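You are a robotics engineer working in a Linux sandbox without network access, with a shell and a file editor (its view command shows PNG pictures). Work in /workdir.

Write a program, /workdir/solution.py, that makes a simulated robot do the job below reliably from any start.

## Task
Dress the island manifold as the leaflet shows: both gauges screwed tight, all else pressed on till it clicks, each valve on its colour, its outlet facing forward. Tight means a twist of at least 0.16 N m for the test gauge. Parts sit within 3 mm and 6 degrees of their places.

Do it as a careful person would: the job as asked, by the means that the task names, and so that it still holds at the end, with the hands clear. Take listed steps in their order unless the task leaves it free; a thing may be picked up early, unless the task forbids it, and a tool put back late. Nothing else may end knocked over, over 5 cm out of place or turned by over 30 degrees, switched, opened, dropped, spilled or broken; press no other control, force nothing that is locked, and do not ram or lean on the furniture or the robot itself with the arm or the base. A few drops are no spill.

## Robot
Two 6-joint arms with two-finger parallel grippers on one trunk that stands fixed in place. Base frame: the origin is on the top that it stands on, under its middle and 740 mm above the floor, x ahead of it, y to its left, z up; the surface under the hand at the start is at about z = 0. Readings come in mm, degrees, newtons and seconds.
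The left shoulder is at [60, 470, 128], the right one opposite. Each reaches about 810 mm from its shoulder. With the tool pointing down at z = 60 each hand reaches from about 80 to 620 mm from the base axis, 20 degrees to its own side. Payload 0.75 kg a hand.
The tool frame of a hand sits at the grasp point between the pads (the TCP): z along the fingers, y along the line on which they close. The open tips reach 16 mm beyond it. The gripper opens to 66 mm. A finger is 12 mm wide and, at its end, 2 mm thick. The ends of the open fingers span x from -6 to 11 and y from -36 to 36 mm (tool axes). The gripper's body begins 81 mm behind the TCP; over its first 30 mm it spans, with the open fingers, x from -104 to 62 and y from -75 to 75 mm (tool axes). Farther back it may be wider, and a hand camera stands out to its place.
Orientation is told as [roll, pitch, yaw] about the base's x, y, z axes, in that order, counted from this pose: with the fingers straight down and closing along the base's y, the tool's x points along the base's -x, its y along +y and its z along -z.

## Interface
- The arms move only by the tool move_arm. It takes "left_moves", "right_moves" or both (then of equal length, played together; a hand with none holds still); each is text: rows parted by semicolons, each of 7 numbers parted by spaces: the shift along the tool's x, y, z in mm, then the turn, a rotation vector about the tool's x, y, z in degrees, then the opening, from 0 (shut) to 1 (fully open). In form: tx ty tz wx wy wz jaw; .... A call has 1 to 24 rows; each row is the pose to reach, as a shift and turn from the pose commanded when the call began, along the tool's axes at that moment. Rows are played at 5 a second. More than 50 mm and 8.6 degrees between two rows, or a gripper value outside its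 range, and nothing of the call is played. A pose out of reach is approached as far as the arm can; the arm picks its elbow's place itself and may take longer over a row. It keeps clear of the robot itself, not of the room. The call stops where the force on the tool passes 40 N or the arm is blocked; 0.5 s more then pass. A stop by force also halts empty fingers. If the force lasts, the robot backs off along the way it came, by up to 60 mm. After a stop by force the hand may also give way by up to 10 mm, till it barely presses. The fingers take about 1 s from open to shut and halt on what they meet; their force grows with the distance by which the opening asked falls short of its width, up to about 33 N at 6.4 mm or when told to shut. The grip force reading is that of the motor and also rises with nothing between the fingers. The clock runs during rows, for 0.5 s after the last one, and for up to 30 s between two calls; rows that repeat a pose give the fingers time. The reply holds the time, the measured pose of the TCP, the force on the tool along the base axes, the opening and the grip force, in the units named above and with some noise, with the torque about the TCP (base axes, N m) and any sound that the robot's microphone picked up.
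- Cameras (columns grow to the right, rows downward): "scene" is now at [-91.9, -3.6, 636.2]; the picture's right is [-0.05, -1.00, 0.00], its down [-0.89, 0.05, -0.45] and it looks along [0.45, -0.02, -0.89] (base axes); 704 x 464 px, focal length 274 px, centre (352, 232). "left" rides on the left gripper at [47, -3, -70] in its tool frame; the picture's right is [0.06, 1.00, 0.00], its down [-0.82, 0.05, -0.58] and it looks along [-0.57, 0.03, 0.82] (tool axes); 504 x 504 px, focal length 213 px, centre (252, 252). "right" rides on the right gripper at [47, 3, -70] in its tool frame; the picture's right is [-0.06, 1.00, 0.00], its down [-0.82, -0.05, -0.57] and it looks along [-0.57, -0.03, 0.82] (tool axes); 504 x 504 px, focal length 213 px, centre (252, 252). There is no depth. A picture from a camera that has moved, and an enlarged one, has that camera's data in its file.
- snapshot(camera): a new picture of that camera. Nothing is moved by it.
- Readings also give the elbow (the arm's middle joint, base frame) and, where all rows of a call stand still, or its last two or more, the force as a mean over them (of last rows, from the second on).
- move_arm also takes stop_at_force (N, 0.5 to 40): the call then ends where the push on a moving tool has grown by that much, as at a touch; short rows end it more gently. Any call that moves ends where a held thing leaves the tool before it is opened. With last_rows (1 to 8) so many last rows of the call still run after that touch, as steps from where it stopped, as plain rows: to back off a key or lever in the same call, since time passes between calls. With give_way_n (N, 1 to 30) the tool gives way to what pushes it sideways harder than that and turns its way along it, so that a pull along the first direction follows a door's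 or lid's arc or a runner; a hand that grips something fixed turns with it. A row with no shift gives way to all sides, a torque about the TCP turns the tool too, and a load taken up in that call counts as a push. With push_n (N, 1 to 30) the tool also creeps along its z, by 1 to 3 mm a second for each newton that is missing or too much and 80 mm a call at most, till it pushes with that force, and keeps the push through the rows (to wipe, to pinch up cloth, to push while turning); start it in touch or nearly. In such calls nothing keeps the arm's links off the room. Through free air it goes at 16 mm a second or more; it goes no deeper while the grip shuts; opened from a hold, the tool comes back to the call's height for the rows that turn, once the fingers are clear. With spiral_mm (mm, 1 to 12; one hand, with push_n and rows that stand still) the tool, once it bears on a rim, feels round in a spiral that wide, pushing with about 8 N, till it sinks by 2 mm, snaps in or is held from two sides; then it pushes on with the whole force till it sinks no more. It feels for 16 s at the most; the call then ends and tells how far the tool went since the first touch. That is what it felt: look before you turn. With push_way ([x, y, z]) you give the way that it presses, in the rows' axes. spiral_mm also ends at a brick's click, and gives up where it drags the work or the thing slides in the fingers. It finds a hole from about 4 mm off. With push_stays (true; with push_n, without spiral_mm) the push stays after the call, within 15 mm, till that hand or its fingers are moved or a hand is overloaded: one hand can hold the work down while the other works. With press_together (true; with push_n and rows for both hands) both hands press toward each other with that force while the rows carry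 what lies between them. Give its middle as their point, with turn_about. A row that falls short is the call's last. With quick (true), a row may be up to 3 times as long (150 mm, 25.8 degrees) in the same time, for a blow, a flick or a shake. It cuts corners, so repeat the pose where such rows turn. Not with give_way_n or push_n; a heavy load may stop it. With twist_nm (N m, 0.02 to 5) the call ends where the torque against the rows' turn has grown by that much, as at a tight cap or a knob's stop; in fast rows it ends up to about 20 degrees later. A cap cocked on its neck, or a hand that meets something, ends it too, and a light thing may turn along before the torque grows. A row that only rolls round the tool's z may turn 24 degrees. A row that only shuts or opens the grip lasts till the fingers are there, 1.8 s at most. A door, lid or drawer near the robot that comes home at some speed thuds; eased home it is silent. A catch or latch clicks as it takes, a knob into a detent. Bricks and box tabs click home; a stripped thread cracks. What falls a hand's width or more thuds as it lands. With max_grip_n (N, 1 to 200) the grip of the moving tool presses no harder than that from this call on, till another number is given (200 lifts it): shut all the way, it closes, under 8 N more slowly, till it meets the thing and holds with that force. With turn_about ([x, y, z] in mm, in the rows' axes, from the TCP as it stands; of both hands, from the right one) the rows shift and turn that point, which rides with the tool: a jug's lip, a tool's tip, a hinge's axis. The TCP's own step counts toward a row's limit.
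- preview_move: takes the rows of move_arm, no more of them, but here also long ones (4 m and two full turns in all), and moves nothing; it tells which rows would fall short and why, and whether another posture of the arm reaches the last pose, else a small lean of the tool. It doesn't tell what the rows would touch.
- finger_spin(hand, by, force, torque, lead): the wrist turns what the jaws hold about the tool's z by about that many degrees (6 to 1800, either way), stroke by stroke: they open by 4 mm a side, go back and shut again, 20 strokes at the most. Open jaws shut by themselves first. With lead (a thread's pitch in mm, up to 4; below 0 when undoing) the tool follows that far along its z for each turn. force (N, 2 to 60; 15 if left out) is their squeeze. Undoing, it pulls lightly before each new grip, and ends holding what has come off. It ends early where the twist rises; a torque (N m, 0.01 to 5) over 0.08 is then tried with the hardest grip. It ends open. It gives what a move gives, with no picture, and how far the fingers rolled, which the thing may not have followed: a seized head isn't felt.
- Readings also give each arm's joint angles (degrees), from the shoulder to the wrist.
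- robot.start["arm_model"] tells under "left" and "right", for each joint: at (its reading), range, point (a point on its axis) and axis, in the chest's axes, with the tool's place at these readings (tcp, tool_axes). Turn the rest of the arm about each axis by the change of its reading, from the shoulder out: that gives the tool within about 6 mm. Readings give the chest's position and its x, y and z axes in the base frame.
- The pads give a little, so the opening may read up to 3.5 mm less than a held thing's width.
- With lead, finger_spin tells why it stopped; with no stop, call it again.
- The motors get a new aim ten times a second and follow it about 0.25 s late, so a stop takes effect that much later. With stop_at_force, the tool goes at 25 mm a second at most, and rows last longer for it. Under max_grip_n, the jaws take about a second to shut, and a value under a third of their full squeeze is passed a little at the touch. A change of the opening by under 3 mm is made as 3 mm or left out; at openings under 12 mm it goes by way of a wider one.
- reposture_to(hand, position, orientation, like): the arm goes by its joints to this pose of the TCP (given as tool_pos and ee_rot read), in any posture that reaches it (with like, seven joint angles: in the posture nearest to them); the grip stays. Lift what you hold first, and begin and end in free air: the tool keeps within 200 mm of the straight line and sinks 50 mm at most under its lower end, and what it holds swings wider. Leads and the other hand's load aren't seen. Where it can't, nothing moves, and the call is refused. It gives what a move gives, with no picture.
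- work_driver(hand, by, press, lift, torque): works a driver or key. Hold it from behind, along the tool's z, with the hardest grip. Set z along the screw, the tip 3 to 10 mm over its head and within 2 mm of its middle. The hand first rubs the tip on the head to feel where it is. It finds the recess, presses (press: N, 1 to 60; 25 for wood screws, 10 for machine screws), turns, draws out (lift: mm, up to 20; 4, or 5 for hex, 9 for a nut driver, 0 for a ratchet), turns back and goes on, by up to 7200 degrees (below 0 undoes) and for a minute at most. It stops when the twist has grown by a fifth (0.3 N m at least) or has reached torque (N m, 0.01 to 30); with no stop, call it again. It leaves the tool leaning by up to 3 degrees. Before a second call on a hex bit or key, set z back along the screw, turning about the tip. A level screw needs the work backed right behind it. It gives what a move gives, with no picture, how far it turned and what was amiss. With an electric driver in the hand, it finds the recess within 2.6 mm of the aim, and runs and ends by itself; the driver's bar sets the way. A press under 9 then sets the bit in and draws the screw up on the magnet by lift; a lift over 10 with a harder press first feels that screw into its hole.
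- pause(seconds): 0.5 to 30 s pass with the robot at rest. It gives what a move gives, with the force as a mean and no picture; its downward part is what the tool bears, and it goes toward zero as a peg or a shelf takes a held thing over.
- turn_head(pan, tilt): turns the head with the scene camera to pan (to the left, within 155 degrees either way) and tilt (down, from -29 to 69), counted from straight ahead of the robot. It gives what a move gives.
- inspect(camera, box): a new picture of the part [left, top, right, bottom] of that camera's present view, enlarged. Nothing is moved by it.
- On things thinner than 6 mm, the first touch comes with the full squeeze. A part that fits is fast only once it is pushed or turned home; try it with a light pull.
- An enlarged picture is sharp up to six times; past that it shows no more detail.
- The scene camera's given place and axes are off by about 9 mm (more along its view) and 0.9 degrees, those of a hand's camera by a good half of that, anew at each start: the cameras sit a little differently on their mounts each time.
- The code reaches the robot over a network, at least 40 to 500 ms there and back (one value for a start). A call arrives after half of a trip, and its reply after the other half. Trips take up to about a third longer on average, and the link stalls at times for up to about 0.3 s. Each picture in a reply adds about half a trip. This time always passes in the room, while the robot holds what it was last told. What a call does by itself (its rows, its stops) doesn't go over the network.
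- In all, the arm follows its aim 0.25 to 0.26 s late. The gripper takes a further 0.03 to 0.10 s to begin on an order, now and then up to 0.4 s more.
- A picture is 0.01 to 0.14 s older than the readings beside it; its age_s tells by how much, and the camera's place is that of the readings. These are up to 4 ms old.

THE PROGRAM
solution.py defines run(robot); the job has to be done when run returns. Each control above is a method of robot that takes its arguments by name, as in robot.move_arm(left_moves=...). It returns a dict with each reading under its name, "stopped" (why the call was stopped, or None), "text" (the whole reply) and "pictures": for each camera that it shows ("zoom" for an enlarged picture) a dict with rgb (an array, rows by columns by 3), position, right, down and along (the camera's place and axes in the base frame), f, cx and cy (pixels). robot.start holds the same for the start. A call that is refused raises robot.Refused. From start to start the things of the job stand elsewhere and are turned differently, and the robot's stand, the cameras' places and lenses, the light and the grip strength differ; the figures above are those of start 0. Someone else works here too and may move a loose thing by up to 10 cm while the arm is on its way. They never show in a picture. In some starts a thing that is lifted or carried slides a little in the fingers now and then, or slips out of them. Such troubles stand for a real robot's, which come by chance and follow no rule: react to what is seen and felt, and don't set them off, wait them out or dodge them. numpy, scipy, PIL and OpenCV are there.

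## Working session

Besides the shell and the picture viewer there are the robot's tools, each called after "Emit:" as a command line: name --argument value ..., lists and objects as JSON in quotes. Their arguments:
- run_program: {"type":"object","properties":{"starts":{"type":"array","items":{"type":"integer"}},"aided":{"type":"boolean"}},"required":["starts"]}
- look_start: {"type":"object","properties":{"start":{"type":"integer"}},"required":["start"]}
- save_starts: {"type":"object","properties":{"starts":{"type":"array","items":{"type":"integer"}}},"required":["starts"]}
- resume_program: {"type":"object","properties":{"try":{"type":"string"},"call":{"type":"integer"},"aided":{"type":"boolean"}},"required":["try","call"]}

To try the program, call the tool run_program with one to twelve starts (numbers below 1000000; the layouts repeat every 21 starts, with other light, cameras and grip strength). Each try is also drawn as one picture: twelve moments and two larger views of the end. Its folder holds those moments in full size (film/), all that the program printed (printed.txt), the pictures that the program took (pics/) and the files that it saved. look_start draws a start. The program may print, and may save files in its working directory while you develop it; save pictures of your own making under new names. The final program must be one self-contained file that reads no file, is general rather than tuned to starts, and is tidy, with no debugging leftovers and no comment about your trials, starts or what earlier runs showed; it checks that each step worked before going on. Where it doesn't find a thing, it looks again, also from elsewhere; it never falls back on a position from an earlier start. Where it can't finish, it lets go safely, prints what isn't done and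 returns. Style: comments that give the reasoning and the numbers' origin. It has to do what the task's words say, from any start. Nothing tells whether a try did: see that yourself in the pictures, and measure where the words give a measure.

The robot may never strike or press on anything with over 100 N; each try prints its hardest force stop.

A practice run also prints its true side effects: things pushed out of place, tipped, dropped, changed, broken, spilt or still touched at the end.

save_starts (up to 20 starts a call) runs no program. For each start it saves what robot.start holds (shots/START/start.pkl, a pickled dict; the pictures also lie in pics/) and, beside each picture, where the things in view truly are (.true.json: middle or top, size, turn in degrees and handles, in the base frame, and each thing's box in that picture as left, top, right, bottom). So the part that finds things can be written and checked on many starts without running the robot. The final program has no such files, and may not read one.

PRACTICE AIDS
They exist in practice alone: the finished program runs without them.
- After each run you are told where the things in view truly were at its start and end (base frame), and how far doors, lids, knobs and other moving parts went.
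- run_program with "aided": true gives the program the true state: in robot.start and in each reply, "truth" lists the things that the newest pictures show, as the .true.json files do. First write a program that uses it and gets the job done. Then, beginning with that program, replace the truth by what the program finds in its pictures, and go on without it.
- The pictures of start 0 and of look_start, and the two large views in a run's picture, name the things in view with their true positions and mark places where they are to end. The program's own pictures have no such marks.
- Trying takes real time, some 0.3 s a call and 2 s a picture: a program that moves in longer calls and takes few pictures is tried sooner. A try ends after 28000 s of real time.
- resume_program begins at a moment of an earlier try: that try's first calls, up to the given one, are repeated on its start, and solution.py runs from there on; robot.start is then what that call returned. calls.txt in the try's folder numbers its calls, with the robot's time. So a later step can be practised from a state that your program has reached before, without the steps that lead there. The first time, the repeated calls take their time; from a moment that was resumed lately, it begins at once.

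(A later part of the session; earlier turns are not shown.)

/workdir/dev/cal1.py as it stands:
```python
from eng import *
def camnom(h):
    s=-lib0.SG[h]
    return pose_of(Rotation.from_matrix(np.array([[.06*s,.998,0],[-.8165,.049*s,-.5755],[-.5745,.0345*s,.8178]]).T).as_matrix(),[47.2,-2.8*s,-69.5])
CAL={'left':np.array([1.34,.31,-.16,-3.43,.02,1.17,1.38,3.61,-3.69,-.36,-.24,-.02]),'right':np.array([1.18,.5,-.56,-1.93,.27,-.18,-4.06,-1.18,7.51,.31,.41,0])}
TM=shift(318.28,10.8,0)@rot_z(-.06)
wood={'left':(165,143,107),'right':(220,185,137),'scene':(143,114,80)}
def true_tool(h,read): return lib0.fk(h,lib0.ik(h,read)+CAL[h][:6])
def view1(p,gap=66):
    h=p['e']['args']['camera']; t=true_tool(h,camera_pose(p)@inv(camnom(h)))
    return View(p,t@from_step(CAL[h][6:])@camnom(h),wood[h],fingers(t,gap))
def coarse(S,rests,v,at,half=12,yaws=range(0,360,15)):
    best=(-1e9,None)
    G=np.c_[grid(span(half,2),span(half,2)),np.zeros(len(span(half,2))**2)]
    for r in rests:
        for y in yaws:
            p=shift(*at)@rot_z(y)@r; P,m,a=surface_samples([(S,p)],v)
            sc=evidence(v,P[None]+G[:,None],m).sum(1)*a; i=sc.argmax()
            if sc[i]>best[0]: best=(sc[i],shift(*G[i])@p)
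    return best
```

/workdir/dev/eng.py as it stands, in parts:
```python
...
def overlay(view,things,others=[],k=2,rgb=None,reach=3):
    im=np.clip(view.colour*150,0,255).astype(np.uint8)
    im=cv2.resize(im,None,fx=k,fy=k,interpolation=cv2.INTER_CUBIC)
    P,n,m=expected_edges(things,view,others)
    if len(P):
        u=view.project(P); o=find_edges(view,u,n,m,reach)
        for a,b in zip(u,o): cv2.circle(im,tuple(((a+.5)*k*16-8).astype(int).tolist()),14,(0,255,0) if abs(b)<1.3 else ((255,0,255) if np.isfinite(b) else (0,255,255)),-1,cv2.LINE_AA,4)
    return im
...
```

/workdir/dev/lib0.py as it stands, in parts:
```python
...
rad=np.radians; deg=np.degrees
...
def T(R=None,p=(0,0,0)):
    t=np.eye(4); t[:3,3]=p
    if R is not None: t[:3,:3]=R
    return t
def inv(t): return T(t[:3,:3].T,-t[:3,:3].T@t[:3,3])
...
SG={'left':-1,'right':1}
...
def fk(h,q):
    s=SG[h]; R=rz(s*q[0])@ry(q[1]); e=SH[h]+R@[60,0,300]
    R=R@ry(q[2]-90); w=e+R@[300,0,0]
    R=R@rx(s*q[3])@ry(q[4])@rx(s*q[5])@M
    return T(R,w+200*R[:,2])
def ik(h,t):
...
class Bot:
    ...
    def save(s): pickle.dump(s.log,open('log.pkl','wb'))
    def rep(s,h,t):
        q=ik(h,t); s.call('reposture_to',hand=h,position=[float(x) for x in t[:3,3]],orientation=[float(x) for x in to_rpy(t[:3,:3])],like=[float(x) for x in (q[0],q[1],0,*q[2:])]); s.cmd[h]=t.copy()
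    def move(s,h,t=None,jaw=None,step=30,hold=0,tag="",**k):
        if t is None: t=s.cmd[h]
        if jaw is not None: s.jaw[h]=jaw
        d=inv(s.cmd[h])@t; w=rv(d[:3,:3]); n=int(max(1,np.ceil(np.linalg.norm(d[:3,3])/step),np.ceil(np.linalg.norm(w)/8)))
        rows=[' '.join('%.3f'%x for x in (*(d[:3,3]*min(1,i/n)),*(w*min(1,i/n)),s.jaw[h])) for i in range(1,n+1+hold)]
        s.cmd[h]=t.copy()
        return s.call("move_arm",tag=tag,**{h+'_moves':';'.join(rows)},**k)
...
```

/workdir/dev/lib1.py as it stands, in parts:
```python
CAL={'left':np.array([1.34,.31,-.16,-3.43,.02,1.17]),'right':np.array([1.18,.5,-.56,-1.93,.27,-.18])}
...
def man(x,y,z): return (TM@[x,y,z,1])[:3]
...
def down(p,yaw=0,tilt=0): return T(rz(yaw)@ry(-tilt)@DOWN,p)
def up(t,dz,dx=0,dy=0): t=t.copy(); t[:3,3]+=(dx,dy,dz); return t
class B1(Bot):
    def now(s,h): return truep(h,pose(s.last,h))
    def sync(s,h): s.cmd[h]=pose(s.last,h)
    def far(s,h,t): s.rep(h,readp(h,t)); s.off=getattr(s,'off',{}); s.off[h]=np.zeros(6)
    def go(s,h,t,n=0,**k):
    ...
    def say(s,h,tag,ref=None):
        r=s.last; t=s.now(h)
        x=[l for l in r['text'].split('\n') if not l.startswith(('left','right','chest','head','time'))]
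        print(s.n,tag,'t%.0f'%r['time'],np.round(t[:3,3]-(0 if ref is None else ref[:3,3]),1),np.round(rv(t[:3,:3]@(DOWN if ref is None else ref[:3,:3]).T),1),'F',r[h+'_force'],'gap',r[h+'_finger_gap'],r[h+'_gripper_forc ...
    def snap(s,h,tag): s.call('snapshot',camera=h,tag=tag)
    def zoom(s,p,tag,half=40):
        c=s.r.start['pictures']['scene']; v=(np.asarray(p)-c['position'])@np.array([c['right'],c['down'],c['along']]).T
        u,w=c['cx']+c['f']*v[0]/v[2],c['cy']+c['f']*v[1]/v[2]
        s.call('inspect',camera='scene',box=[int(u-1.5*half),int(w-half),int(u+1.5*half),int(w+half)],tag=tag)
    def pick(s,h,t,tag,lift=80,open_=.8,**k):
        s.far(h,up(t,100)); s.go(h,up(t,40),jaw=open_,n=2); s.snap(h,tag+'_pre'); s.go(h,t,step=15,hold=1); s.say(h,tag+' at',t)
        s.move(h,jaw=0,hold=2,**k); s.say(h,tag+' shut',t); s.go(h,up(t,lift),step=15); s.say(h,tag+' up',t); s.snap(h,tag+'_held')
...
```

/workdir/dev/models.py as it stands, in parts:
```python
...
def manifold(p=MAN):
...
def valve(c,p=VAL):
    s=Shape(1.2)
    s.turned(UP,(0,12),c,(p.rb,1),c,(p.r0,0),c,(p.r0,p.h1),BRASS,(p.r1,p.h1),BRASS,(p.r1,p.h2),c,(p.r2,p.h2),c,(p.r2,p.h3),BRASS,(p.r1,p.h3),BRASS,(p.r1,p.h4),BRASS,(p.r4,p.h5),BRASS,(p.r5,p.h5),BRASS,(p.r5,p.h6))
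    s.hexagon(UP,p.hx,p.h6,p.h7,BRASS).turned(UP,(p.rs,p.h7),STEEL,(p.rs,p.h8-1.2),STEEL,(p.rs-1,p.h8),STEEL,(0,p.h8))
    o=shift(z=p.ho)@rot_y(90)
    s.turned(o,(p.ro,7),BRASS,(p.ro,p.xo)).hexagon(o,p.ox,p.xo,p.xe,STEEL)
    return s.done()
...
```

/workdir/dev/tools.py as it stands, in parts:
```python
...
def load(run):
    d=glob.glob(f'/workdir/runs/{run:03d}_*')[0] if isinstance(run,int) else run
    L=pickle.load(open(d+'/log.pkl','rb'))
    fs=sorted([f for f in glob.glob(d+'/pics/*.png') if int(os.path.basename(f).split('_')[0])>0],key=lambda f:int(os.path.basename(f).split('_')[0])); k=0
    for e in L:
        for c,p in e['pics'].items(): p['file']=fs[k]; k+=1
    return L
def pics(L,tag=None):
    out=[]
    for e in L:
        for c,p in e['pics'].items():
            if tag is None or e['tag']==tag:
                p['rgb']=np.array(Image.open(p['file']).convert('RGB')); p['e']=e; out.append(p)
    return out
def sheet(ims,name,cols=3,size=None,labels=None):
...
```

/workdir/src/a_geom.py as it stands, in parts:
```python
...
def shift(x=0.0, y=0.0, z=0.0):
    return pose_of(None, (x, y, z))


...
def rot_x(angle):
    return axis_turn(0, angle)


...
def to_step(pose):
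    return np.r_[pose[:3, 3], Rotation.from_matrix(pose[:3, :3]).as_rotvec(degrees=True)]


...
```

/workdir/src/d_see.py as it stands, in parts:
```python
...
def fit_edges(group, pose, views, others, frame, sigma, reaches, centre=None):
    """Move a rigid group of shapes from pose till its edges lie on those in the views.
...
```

View /workdir/pics/a.png

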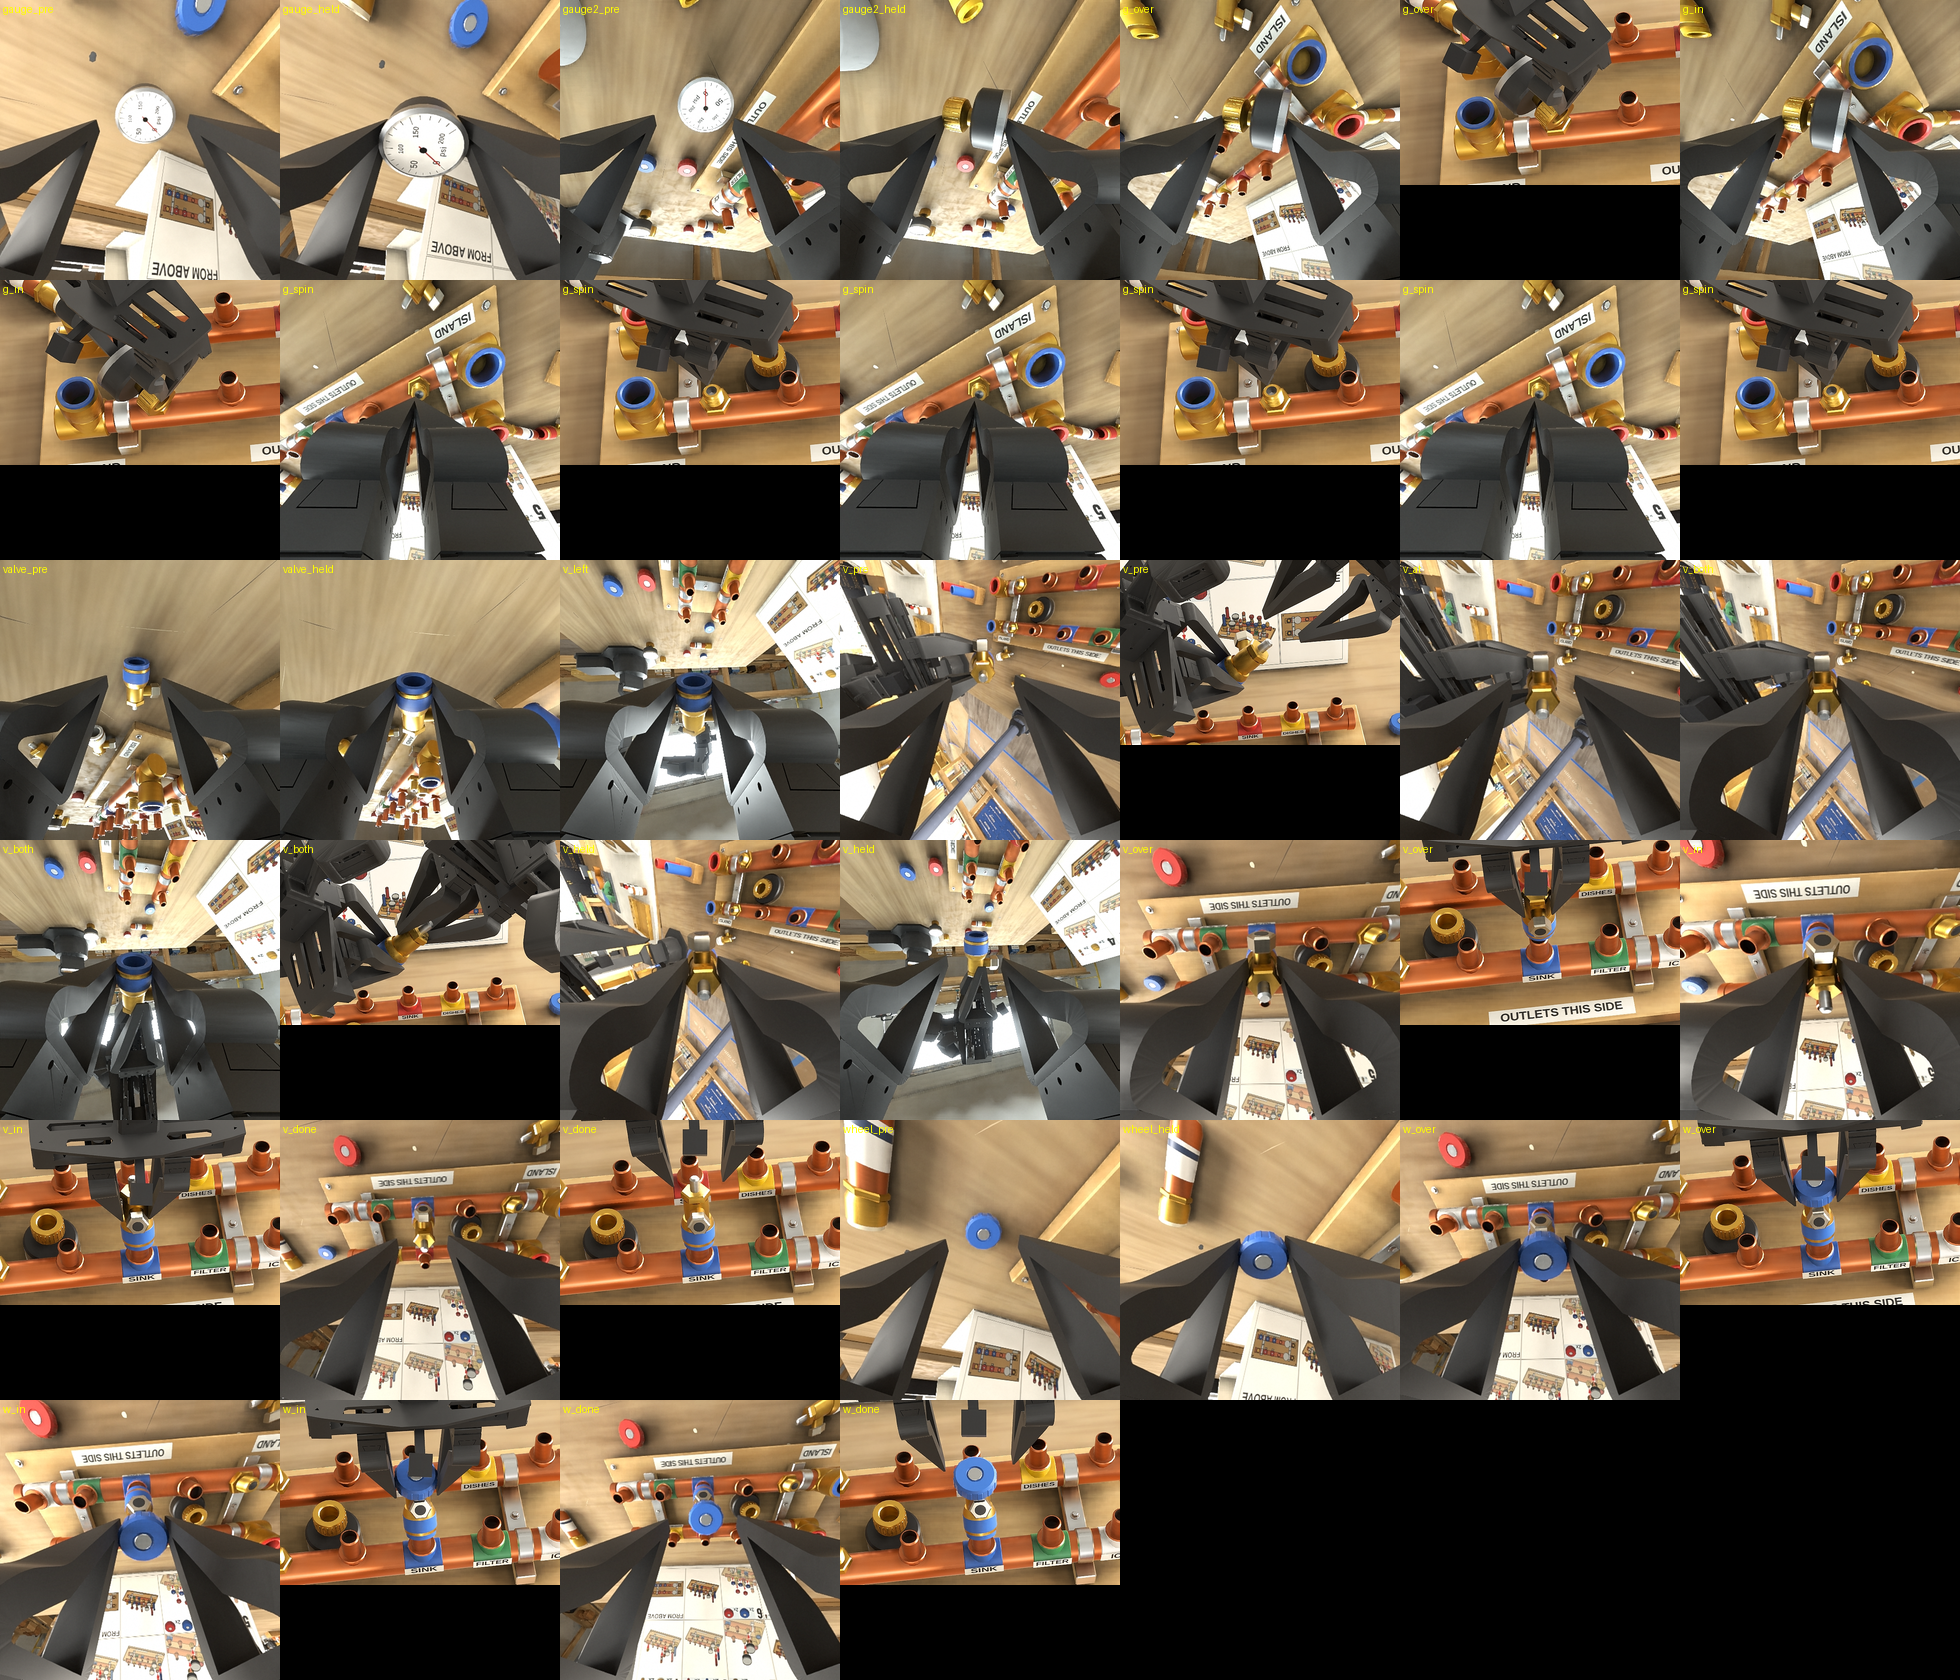

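```bash
cd /workdir/dev; export OMP_NUM_THREADS=1 OPENBLAS_NUM_THREADS=1
cat > t10.py <<'E'
from cal1 import *
L=load(12); S=valve(BLUE); M=manifold(); ims=[]
nomR=shift(z=48)@rot_x(180)
for tag in ('v_pre','v_at','v_both','v_held','v_over','v_in'):
  for p in pics(L,tag):
    if p['e']['args']['camera']!='right': continue
    gap=p['e']['state']['right_finger_gap']; v=view1(p,gap+2); t=v.screens[0][1]
    pose=t@nomR@(shift(z=-45) if tag=='v_pre' else UP)
    if tag in('v_over','v_in'):
        f=fit_edges([(M,UP)],TM,[v],[(S,pose)],v.pose,(3,3,3,1,1,1),[4,2,1]); print('  man',f.share,to_step(inv(TM@shift(-42,-35,87))@f.pose@shift(-42,-35,87)),f.doubt)
    f=fit_edges([(S,UP)],pose,[v],[],pose@shift(z=42),(3,1,4,2,10,8),[4,3,2,1,1]); print(tag,'%.2f'%f.share,f.count,to_step(inv(t@nomR)@f.pose),f.doubt)
    ims.append(overlay(v,[(S,f.pose)],k=4)[600:1400,600:1400])
sheet(ims,'a',cols=3,size=600)
E
python t10.py
```

```text
v_pre 0.54 67 [ -1.63   0.4  -50.29   1.48  -0.48   5.54] [0.37 0.13 1.26 0.46 1.15 0.77]
v_at 0.51 84 [-4.28  0.03 -4.16  0.44  1.18 -0.68] [0.26 0.08 0.46 0.28 0.75 0.56]
v_both 0.48 54 [-3.84 -0.43 -2.65  0.97  1.75 -0.21] [0.23 0.15 0.48 0.63 0.91 0.78]
v_held 0.47 54 [-3.51 -0.34 -2.69  1.09  1.2  -0.04] [0.25 0.13 0.49 0.5  0.9  1.32]
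  man 0.8080094228504122 [-0.56  0.52  0.07  0.04  0.    0.05] [0.29 0.27 0.15 0.09 0.07 0.04]
v_over 0.50 58 [-2.38  0.    0.13  1.4   0.14 -1.08] [0.31 0.16 0.65 0.58 1.27 0.69]
  man 0.7852834740651388 [-0.4   0.69 -0.07 -0.06 -0.03  0.07] [0.23 0.19 0.13 0.07 0.06 0.04]
v_in 0.22 26 [  9.41   1.71   1.97   1.68 -16.05  -5.17] [0.35 0.25 0.79 0.76 2.1  0.75]
```

View /workdir/pics/a.png

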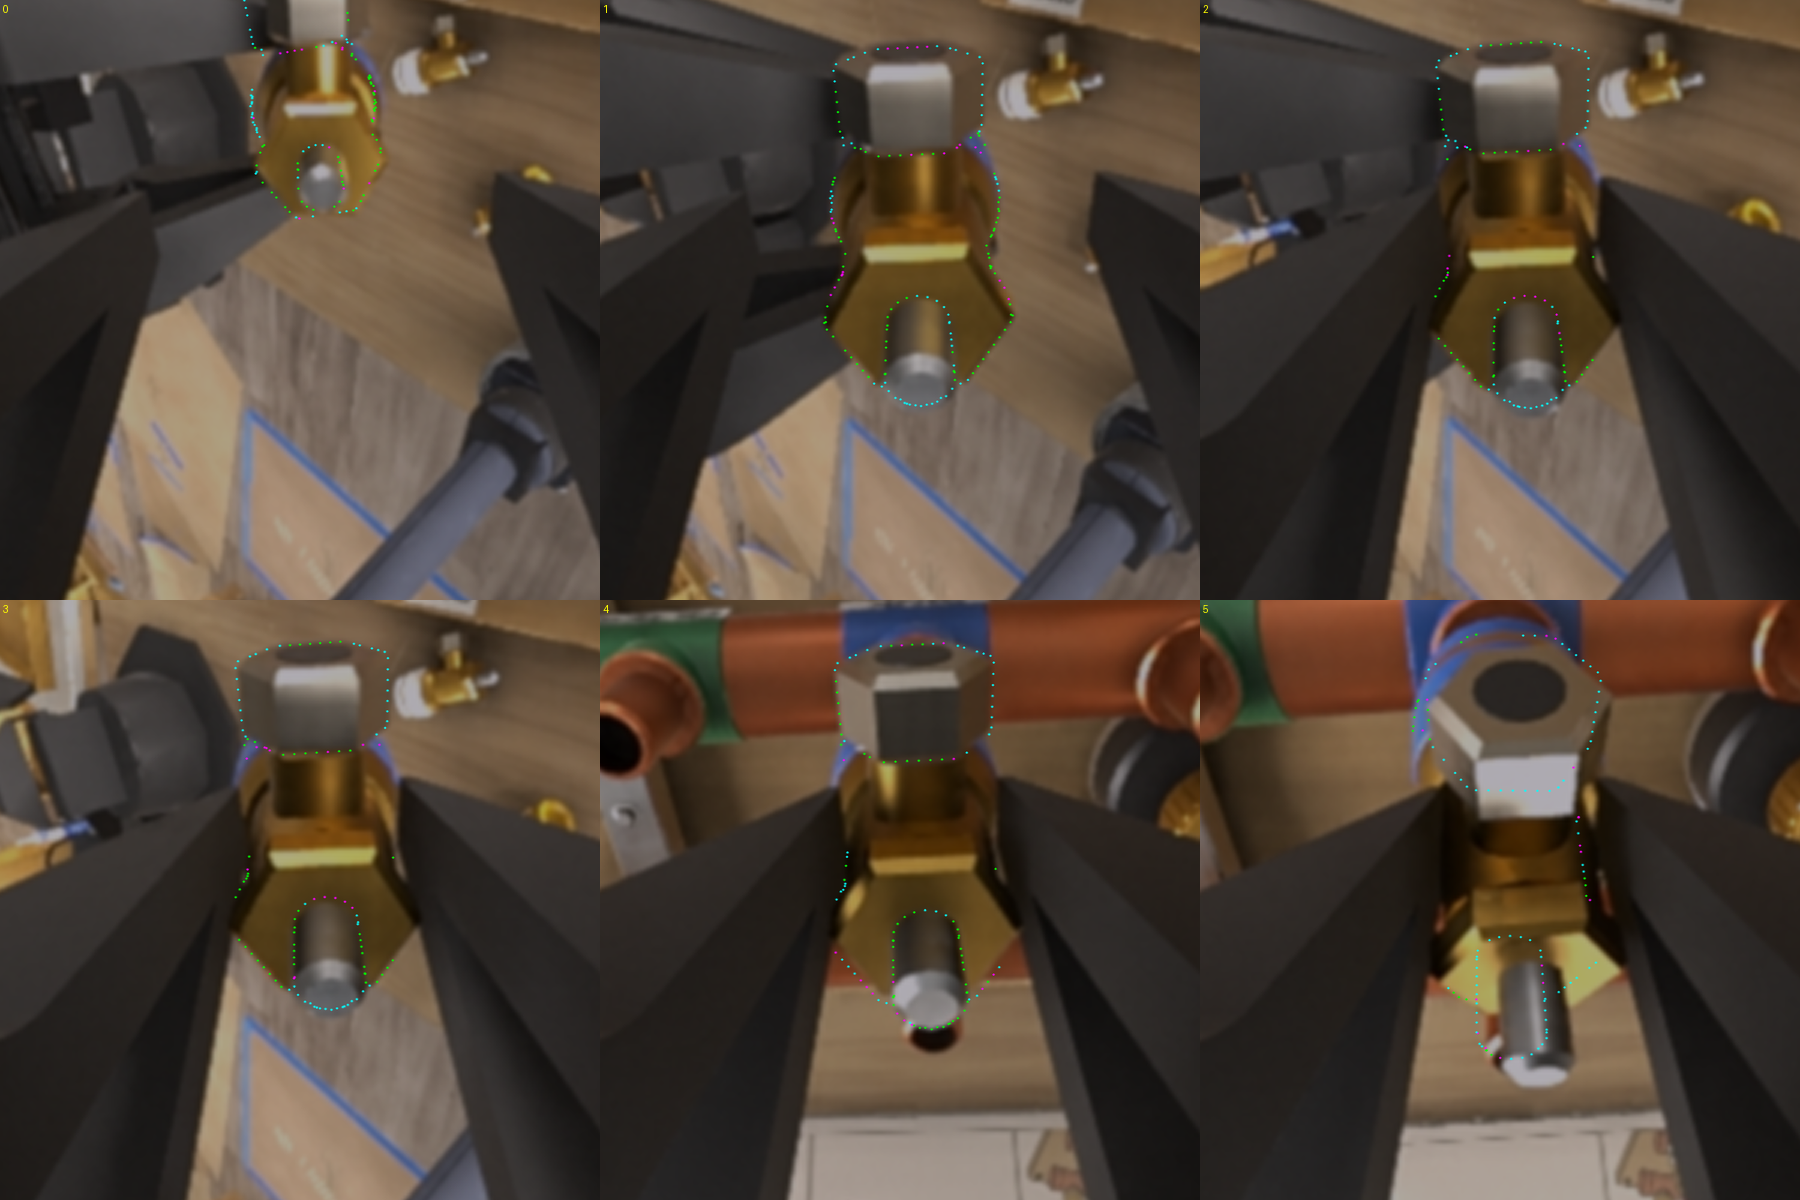

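```bash
cd /workdir/dev; cat > mk.py <<'E'
import sys; from tools import *
run,call,f=int(sys.argv[1]),int(sys.argv[2]),sys.argv[3]
L=load(run); e=L[call-1]; assert e['n']==call
import pickle; c=pickle.load(open('../shots/1/start.pkl','rb'))['pictures']['scene']
s=open('lib0.py').read()+open('lib1.py').read()+"RES=%r\nSCENE=%r\n"%({h:e['cmd'][h].tolist() for h in e['cmd']},{k:(np.asarray(v).tolist()) for k,v in c.items() if k in('position','right','down','along','f','cx','cy')})+'''
def resumed(robot):
    b=B1(robot); b.off={}
    robot.start['pictures']={'scene':SCENE}
    for h in SG:
        b.cmd[h]=np.array(RES[h]); b.off[h]=ik(h,b.cmd[h])-ik(h,pose(robot.start,h)); b.jaw[h]=0 if robot.start[h+'_gripper_force']>5 else robot.start[h+'_finger_gap']/66
    return b
'''+open(f).read()
open('../solution.py','w').write(s)
E
cat > e9.py <<'E'
def run(robot):
    b=resumed(robot); h='right'
    try:
        for dx,dy in ((0,0),(0,1),(0,-1),(1,0),(-1,0),(0,2),(0,-2),(2,0),(-2,0),(0,3),(0,-3),(3,0),(-3,0)):
            t=down(man(-42-3.5+dx,-35+.5+dy,87.4+48),0)
            b.go(h,up(t,14)); b.go(h,up(t,8),n=2); b.say(h,'over %s %s'%(dx,dy),t); b.snap(h,'v_over'); b.zoom(t[:3,3]-(0,0,30),'v_over')
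            b.go(h,up(t,-10),step=1.5,stop_at_force=3); b.say(h,'   down',t)
    finally: b.save()
E
python mk.py 12 95 e9.py
```

```text
(no output)
```

Emit:
resume_program --try "012_start1" --call 95

```text
start 1: the program ran to its end; ended at 269 s after 117 calls; force stops 0; side effects: mf valve blue is still touched; picture: runs/013_start1/film.png
truly, at the start (base frame, mm): red banded valve middle [492.0, 306.0, 12.0], turned 138.0 degrees; red handwheel middle [308.0, -407.0, 10.0], turned 106.0 degrees; yellow banded valve middle [109.0, 72.0, 12.0], turned -152.0 degrees; red handwheel middle [202.0, -132.0, 10.0], turned -115.0 degrees; blue banded valve middle [211.0, 272.0, 12.0], turned -1.0 degrees; blue handwheel middle [390.0, -431.0, 10.0], turned 19.0 degrees; green banded valve middle [484.0, 417.0, 12.0], turned 165.0 degrees; blue handwheel middle [133.0, -150.0, 10.0], turned 148.0 degrees; white banded valve middle [198.0, 149.0, 12.0], turned 0.0 degrees; blue handwheel middle [369.0, -250.0, 10.0], turned -172.0 degrees; test gauge middle [163.0, -358.0, 25.0], turned -107.0 degrees; water hammer arrester middle [465.0, 231.0, 12.0], turned -36.0 degrees; red supply pipe middle [376.0, 363.0, 61.0], turned -104.0 degrees; test gauge middle [454.0, -252.0, 25.0], turned -157.0 degrees; water hammer arrester middle [361.0, -346.0, 13.0], turned 178.0 degrees; blue supply pipe middle [362.0, 308.0, 61.0], turned -104.0 degrees
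truly, at the end (base frame, mm): red banded valve middle [492.0, 306.0, 12.0], turned 138.0 degrees; red handwheel middle [308.0, -407.0, 10.0], turned 106.0 degrees; yellow banded valve middle [109.0, 72.0, 12.0], turned -152.0 degrees; red handwheel middle [202.0, -132.0, 10.0], turned -115.0 degrees; blue banded valve middle [271.0, -25.0, 112.0], turned -91.0 degrees; blue handwheel middle [390.0, -431.0, 10.0], turned 19.0 degrees; green banded valve middle [484.0, 417.0, 12.0], turned 165.0 degrees; blue handwheel middle [133.0, -150.0, 10.0], turned 148.0 degrees; white banded valve middle [198.0, 149.0, 12.0], turned 0.0 degrees; blue handwheel middle [369.0, -250.0, 10.0], turned -172.0 degrees; test gauge middle [163.0, -358.0, 25.0], turned -107.0 degrees; water hammer arrester middle [465.0, 231.0, 12.0], turned -36.0 degrees; red supply pipe middle [376.0, 363.0, 61.0], turned -104.0 degrees; test gauge middle [318.0, 53.0, 43.0], turned -39.0 degrees; water hammer arrester middle [361.0, -346.0, 13.0], turned 178.0 degrees; blue supply pipe middle [362.0, 308.0, 61.0], turned -104.0 degrees
the force on the tool changed by as much as was asked; the commanded pose now lies on the row's line, as far along as the tool got"]
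60 over 0 -2 t210 [-0.3  0.2  8.7] [0.1 0.1 0.2] F [1.6, 2.9, 2.6] gap 20.8 32.9 []
63    down t212 [-0.4 -0.4  7.2] [-0.2  0.2  0.2] F [-2.9, -5.9, 0.2] gap 20.8 33.1 ["stopped in row 3 (right hand): the force on the tool changed by as much as was asked; the commanded pose now lies on the row's line, as far along as the tool got"]
69 over 2 0 t219 [-0.5 -0.8  7. ] [-0.1 -0.   0.3] F [-4.8, -8.3, 0.4] gap 20.8 32.4 []
72    down t221 [-0.7 -1.7  3.6] [-0.5  0.2  0.2] F [-3.8, -7.7, 1.3] gap 20.8 33.2 ["stopped in row 5 (right hand): the force on the tool changed by as much as was asked; the commanded pose now lies on the row's line, as far along as the tool got"]
78 over -2 0 t228 [-0.3  0.  10.6] [ 0.1 -0.2 -0.2] F [-2.3, -2.5, 1.0] gap 20.8 33.0 []
81    down t230 [-0.4 -0.3  8. ] [-0.3 -0.1 -0.2] F [-3.5, -5.4, -0.1] gap 20.8 32.9 ["stopped in row 4 (right hand): the force on the tool changed by as much as was asked; the commanded pose now lies on the row's line, as far along as the tool got"]
87 over 0 3 t237 [-0.2  0.7  5.9] [-0.2 -0.3 -0. ] F [-1.9, -4.3, 0.5] gap 20.8 33.1 []
90    down t239 [-0.5 -0.7  3.7] [-0.5 -0.1 -0.1] F [-2.9, -6.5, 0.5] gap 20.8 32.7 ["stopped in row 3 (right hand): the force on the tool changed by as much as was asked; the commanded pose now lies on the row's line, as far along as the tool got"]
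96 over 0 -3 t245 [-0.5  0.3  8.4] [ 0.4 -0.   0.3] F [2.1, 2.5, 2.4] gap 20.8 33.0 []
99    down t248 [-0.5  1.1  0.2] [ 0.5 -0.2  0.5] F [-1.9, -3.1, -0.6] gap 20.8 33.0 ["stopped in row 8 (right hand): the force on the tool changed by as much as was asked; the commanded pose now lies on the row's line, as far along as the tool got"]
105 over 3 0 t255 [-0.4 -0.5  8.1] [ 0.1 -0.1  0.1] F [2.8, 4.7, 1.7] gap 20.8 32.6 []
108    down t258 [ 0.1 -1.7  2.4] [-0.  -0.   0.1] F [-3.6, -5.9, -0.7] gap 20.8 32.8 ["stopped in row 8 (right hand): the force on the tool changed by as much as was asked; the commanded pose now lies on the row's line, as far along as the tool got"]
114 over -3 0 t265 [-0.1  0.1 11.8] [ 0.4 -0.2  0.2] F [0.2, 1.7, 4.0] gap 20.8 33.8 []
117    down t269 [ 2.2 -0.7 -5.3] [ 0.3 -0.2  0.2] F [-3.9, -8.1, 0.3] gap 20.8 32.9 ["stopped in row 12 (right hand): the force on the tool changed by as much as was asked; the commanded pose now lies on the row's line, as far along as the tool got"]
```

```bash
cd /workdir/dev; cut -c1-250 ../runs/013_start1/printed.txt; ls ../runs/013_start1/pics | head -40
```

```text
6 over 0 0 t152 [0.3 1.  9.8] [ 0.1 -0.3 -0.1] F [0.9, 1.3, 2.2] gap 21.0 32.5 []
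9    down t156 [-0.   0.9 -4. ] [-0.  -0.1 -0. ] F [-1.5, -3.3, 0.2] gap 21.0 33.0 ["stopped in row 11 (right hand): the force on the tool changed by as much as was asked; the commanded pose now lies on the row's line, as far along as the tool got"]
15 over 0 1 t162 [-0.2  0.   9.2] [-0.1 -0.1 -0.2] F [-0.1, 2.4, 3.3] gap 21.0 32.6 []
18    down t166 [-0.6 -0.6 -5.2] [-0.1 -0.2 -0.1] F [-2.2, -4.6, 0.3] gap 20.8 32.8 ["stopped in row 12 (right hand): the force on the tool changed by as much as was asked; the commanded pose now lies on the row's line, as far along as the tool got"]
24 over 0 -1 t173 [-0.1  0.7 10.8] [ 0.4 -0.4 -0.4] F [1.8, 2.8, 3.1] gap 20.8 32.9 []
27    down t177 [-0.6  0.  -4.5] [ 0.4 -0.4 -0.3] F [-1.0, -1.7, 0.5] gap 20.8 33.1 ["stopped in row 12 (right hand): the force on the tool changed by as much as was asked; the commanded pose now lies on the row's line, as far along as the tool got"]
33 over 1 0 t183 [-0.4  0.   8. ] [-0.  -0.3 -0. ] F [1.3, 2.1, 2.4] gap 21.0 33.4 []
36    down t186 [ 0.6 -0.2  2.8] [-0.4 -0.   0. ] F [-1.5, -3.4, 0.4] gap 21.0 32.9 ["stopped in row 5 (right hand): the force on the tool changed by as much as was asked; the commanded pose now lies on the row's line, as far along as the tool got"]
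42 over -1 0 t192 [ 0.  -0.2  7.6] [ 0.1  0.  -0. ] F [-1.1, 0.1, 2.6] gap 20.8 33.4 []
45    down t195 [-0.3 -1.3  0.8] [-0.4  0.3  0. ] F [-4.9, -9.9, 0.5] gap 20.8 32.8 ["stopped in row 7 (right hand): the force on the tool changed by as much as was asked; the commanded pose now lies on the row's line, as far along as the tool got"]
51 over 0 2 t202 [ 1.7 -0.5 10. ] [-0.  -0.   0.2] F [-1.1, 0.2, 1.1] gap 20.8 33.2 []
54    down t204 [ 1.4 -1.4  8.5] [-0.2  0.1  0.2] F [-3.7, -7.5, 0.1] gap 20.8 33.0 ["stopped in row 3 (right hand): the force on the tool changed by as much as was asked; the commanded pose now lies on the row's line, as far along as the tool got"]
60 over 0 -2 t210 [-0.3  0.2  8.7] [0.1 0.1 0.2] F [1.6, 2.9, 2.6] gap 20.8 32.9 []
63    down t212 [-0.4 -0.4  7.2] [-0.2  0.2  0.2] F [-2.9, -5.9, 0.2] gap 20.8 33.1 ["stopped in row 3 (right hand): the force on the tool changed by as much as was asked; the commanded pose now lies on the row's line, as far along as the tool got"]
69 over 2 0 t219 [-0.5 -0.8  7. ] [-0.1 -0.   0.3] F [-4.8, -8.3, 0.4] gap 20.8 32.4 []
72    down t221 [-0.7 -1.7  3.6] [-0.5  0.2  0.2] F [-3.8, -7.7, 1.3] gap 20.8 33.2 ["stopped in row 5 (right hand): the force on the tool changed by as much as was asked; the commanded pose now lies on the row's line, as far along as the tool got"]
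78 over -2 0 t228 [-0.3  0.  10.6] [ 0.1 -0.2 -0.2] F [-2.3, -2.5, 1.0] gap 20.8 33.0 []
81    down t230 [-0.4 -0.3  8. ] [-0.3 -0.1 -0.2] F [-3.5, -5.4, -0.1] gap 20.8 32.9 ["stopped in row 4 (right hand): the force on the tool changed by as much as was asked; the commanded pose now lies on the row's line, as far along as the tool got"]
87 over 0 3 t237 [-0.2  0.7  5.9] [-0.2 -0.3 -0. ] F [-1.9, -4.3, 0.5] gap 20.8 33.1 []
90    down t239 [-0.5 -0.7  3.7] [-0.5 -0.1 -0.1] F [-2.9, -6.5, 0.5] gap 20.8 32.7 ["stopped in row 3 (right hand): the force on the tool changed by as much as was asked; the commanded pose now lies on the row's line, as far along as the tool got"]
96 over 0 -3 t245 [-0.5  0.3  8.4] [ 0.4 -0.   0.3] F [2.1, 2.5, 2.4] gap 20.8 33.0 []
99    down t248 [-0.5  1.1  0.2] [ 0.5 -0.2  0.5] F [-1.9, -3.1, -0.6] gap 20.8 33.0 ["stopped in row 8 (right hand): the force on the tool changed by as much as was asked; the commanded pose now lies on the row's line, as far along as the tool got"]
105 over 3 0 t255 [-0.4 -0.5  8.1] [ 0.1 -0.1  0.1] F [2.8, 4.7, 1.7] gap 20.8 32.6 []
108    down t258 [ 0.1 -1.7  2.4] [-0.  -0.   0.1] F [-3.6, -5.9, -0.7] gap 20.8 32.8 ["stopped in row 8 (right hand): the force on the tool changed by as much as was asked; the commanded pose now lies on the row's line, as far along as the tool got"
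114 over -3 0 t265 [-0.1  0.1 11.8] [ 0.4 -0.2  0.2] F [0.2, 1.7, 4.0] gap 20.8 33.8 []
117    down t269 [ 2.2 -0.7 -5.3] [ 0.3 -0.2  0.2] F [-3.9, -8.1, 0.3] gap 20.8 32.9 ["stopped in row 12 (right hand): the force on the tool changed by as much as was asked; the commanded pose now lies on the row's line, as far along as the tool got"
122_right.json
122_right.png
123_zoom.json
123_zoom.png
132_right.json
132_right.png
133_zoom.json
133_zoom.png
142_right.json
142_right.png
143_zoom.json
143_zoom.png
152_right.json
152_right.png
153_zoom.json
153_zoom.png
162_right.json
162_right.png
163_zoom.json
163_zoom.png
172_right.json
172_right.png
173_zoom.json
173_zoom.png
182_right.json
182_right.png
183_zoom.json
183_zoom.png
191_right.json
191_right.png
193_zoom.json
193_zoom.png
201_right.json
201_right.png
202_zoom.json
202_zoom.png
211_right.json
211_right.png
212_zoom.json
212_zoom.png
```

```bash
cd /workdir/dev
cat > e9.py <<'E'
def run(robot):
    b=resumed(robot); h='right'
    try:
        for dx,dy in ((0,0),(0,1),(0,-1),(1,0),(-1,0),(0,2),(0,-2),(2,0),(-2,0),(0,3),(0,-3),(3,0),(-3,0),(0,4),(0,-4)):
            t=down(man(-42-3.5+dx,-35+.5+dy,87.4+48),0)
            b.go(h,up(t,14)); b.go(h,up(t,8),n=2); a=b.now(h)[:3,3]-t[:3,3]; b.snap(h,'v_over'); b.zoom(t[:3,3]-(0,0,30),'v_over')
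            r=b.go(h,up(t,-7),step=3,hold=1); print(dx,dy,a.round(1),(b.now(h)[:3,3]-t[:3,3]).round(1),r[h+'_force'])
    finally: b.save()
E
python mk.py 12 95 e9.py
```

```text
(no output)
```

Emit:
resume_program --try "012_start1" --call 95

```text
start 1: the program ran to its end; ended at 286 s after 135 calls; force stops 0; side effects: mf valve blue is still touched; picture: runs/014_start1/film.png
truly, at the start (base frame, mm): red banded valve middle [492.0, 306.0, 12.0], turned 138.0 degrees; red handwheel middle [308.0, -407.0, 10.0], turned 106.0 degrees; yellow banded valve middle [109.0, 72.0, 12.0], turned -152.0 degrees; red handwheel middle [202.0, -132.0, 10.0], turned -115.0 degrees; blue banded valve middle [211.0, 272.0, 12.0], turned -1.0 degrees; blue handwheel middle [390.0, -431.0, 10.0], turned 19.0 degrees; green banded valve middle [484.0, 417.0, 12.0], turned 165.0 degrees; blue handwheel middle [133.0, -150.0, 10.0], turned 148.0 degrees; white banded valve middle [198.0, 149.0, 12.0], turned 0.0 degrees; blue handwheel middle [369.0, -250.0, 10.0], turned -172.0 degrees; test gauge middle [163.0, -358.0, 25.0], turned -107.0 degrees; water hammer arrester middle [465.0, 231.0, 12.0], turned -36.0 degrees; red supply pipe middle [376.0, 363.0, 61.0], turned -104.0 degrees; test gauge middle [454.0, -252.0, 25.0], turned -157.0 degrees; water hammer arrester middle [361.0, -346.0, 13.0], turned 178.0 degrees; blue supply pipe middle [362.0, 308.0, 61.0], turned -104.0 degrees
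truly, at the end (base frame, mm): red banded valve middle [492.0, 306.0, 12.0], turned 138.0 degrees; red handwheel middle [308.0, -407.0, 10.0], turned 106.0 degrees; yellow banded valve middle [109.0, 72.0, 12.0], turned -152.0 degrees; red handwheel middle [202.0, -132.0, 10.0], turned -115.0 degrees; blue banded valve middle [272.0, -29.0, 121.0], turned -84.0 degrees; blue handwheel middle [390.0, -431.0, 10.0], turned 19.0 degrees; green banded valve middle [484.0, 417.0, 12.0], turned 165.0 degrees; blue handwheel middle [133.0, -150.0, 10.0], turned 148.0 degrees; white banded valve middle [198.0, 149.0, 12.0], turned 0.0 degrees; blue handwheel middle [369.0, -250.0, 10.0], turned -172.0 degrees; test gauge middle [163.0, -358.0, 25.0], turned -107.0 degrees; water hammer arrester middle [465.0, 231.0, 12.0], turned -36.0 degrees; red supply pipe middle [376.0, 363.0, 61.0], turned -104.0 degrees; test gauge middle [318.0, 53.0, 43.0], turned -39.0 degrees; water hammer arrester middle [361.0, -346.0, 13.0], turned 178.0 degrees; blue supply pipe middle [362.0, 308.0, 61.0], turned -104.0 degrees
0 0 [-0.4  0.9 10.2] [-0.3  0.6 -5. ] [2.9, 6.2, 7.0]
0 1 [-0.8  0.9 10.2] [-0.2 -0.3 -3.9] [-1.4, -1.7, 4.5]
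0 -1 [-0.7  0.3  9.4] [-0.2  0.4 -4.9] [2.8, 6.1, 6.9]
1 0 [0.3 0.2 7.7] [ 4.6 -0.2 -5. ] [2.8, 3.1, 5.8]
-1 0 [ 0.2 -0.5 10.7] [ 2.1 -1.2 -4.2] [1.6, 4.7, 2.4]
0 2 [ 0.6 -0.3  5. ] [ 1.8 -1.5 -6.2] [2.3, 3.3, 8.2]
0 -2 [-0.   0.6  8.2] [-0.7  1.1 -5.2] [0.6, 2.6, 4.3]
2 0 [-0.7  0.7  8.2] [-1.3  0.3 -5.8] [-0.3, 1.4, 5.2]
-2 0 [ 0.3 -0.1  9.5] [4.1 1.8 0.4] [4.1, 6.6, 11.3]
0 3 [0.4 1.  9. ] [ 0.9  1.6 -0.2] [3.4, 7.2, 13.1]
0 -3 [-0.5  0.   9.8] [-0.1  2.2 -3. ] [1.5, 3.4, 6.4]
3 0 [-0.3 -0.3  6.2] [ 1.3  0.5 -1.6] [2.6, 6.5, 12.8]
-3 0 [ 0.2  0.4 10.7] [ 0.3  0.2 -0.6] [5.0, 7.1, 12.4]
0 4 [ 0.3 -0.1  8.4] [ 0.5  0.2 -1.2] [2.5, 6.1, 15.4]
0 -4 [-0.4  0.2  8.2] [ 0.1  0.3 -0.9] [2.4, 6.0, 13.6]
```

```bash
cd /workdir/dev; cat >> lib1.py <<'E'
K=np.array([5,6.5,6.5,1.5,1.35,1.])
def jac(h,q):
    p=fk(h,q)[:3,3]; return np.array([(fk(h,q+e*1e-3)[:3,3]-p)/rad(1e-3)/1000 for e in np.eye(6)])
def force(b,h,t,F,tag):
    t=t.copy(); t[2,3]=b.now(h)[2,3]; q=ik(h,t)-CAL[h]
    r=b.move(h,fk(h,q+b.off[h]+jac(h,q)@[0,0,-F]/K),step=3,hold=2); b.say(h,tag+' F%d'%F,t)
    if r['stopped']: b.sync(h)
    return 'heard' in r['text'] or r['stopped']
def where(b,cam,name,near,tag='where'):
    r=b.call('snapshot',camera=cam,tag=tag)
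    c=min([np.array(t['centre'],float) for t in r['truth'] if t['name']==name],key=lambda c:np.linalg.norm(c[:2]-near[:2])); print('  truth',name,c); return c
E
cat > e10.py <<'E'
def run(robot):
    b=resumed(robot); h='right'
    try:
        t=down(man(-42-3.5,-35+.2,87.4+48),0)
        b.go(h,up(t,14)); b.go(h,up(t,8),n=2); b.go(h,up(t,-12),step=3,hold=1); b.say(h,'in',t); b.go(h,up(t,-22),step=3,hold=1); b.say(h,'in',t)
        where(b,h,'blue banded valve',t[:3,3])
        for F in (10,15,20,25,30,35,40):
            if force(b,h,t,F,'valve'): break
        force(b,h,t,0,'relax'); where(b,h,'blue banded valve',t[:3,3])
        b.move(h,jaw=.5,hold=2); b.go(h,up(t,30)); b.snap(h,'v_done'); b.zoom(t[:3,3]-(0,0,30),'v_done')
        b.far(h,down((300,-200,250)))
        b.pick(h,down((369,-250,20),30),'wheel',open_=.8)
        t=down(man(-42,-35,129+20),0); b.far(h,up(t,50)); b.go(h,up(t,8),n=2); b.say(h,'over',t)
        c=where(b,h,'blue handwheel',t[:3,3],'w_over'); d=man(-42,-35,0)-c; t=up(t,b.now(h)[2,3]-c[2]+9.5+129-t[2,3],*(d+b.now(h)[:3,3]-t[:3,3])[:2])
        b.go(h,up(t,8),n=2); b.say(h,'over',t); where(b,h,'blue handwheel',t[:3,3],'w_over');  b.zoom(t[:3,3]-(0,0,20),'w_over')
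        for z in (2,-2,-6,-10): b.go(h,up(t,z),step=3,hold=1); b.say(h,'in',t)
        where(b,h,'blue handwheel',t[:3,3])
        for F in (5,10,15,20,25,30,35,40):
            if force(b,h,t,F,'wheel'): break
        force(b,h,t,0,'relax'); where(b,h,'blue handwheel',t[:3,3])
        b.move(h,jaw=.7,hold=2); b.go(h,up(t,30)); b.snap(h,'w_done'); b.zoom(t[:3,3]-(0,0,20),'w_done')
        b.far(h,down((300,-300,250)))
        for yaw,tilt in ((0,0),(45,0),(-45,0),(90,0),(135,0),(180,0),(0,-15),(0,15),(0,30),(170,-20)):
            t=down((203,-452,200),yaw,tilt); b.rep('right',t)
            r=b.call('preview_move',right_moves=';'.join('%f %f %f 0 0 0 .7'%tuple(t[:3,:3].T@[0,0,-d]) for d in range(10,190,10))); print(yaw,tilt,r['text'][:160])
    finally: b.save()
E
python mk.py 12 95 e10.py
```

```text
(no output)
```

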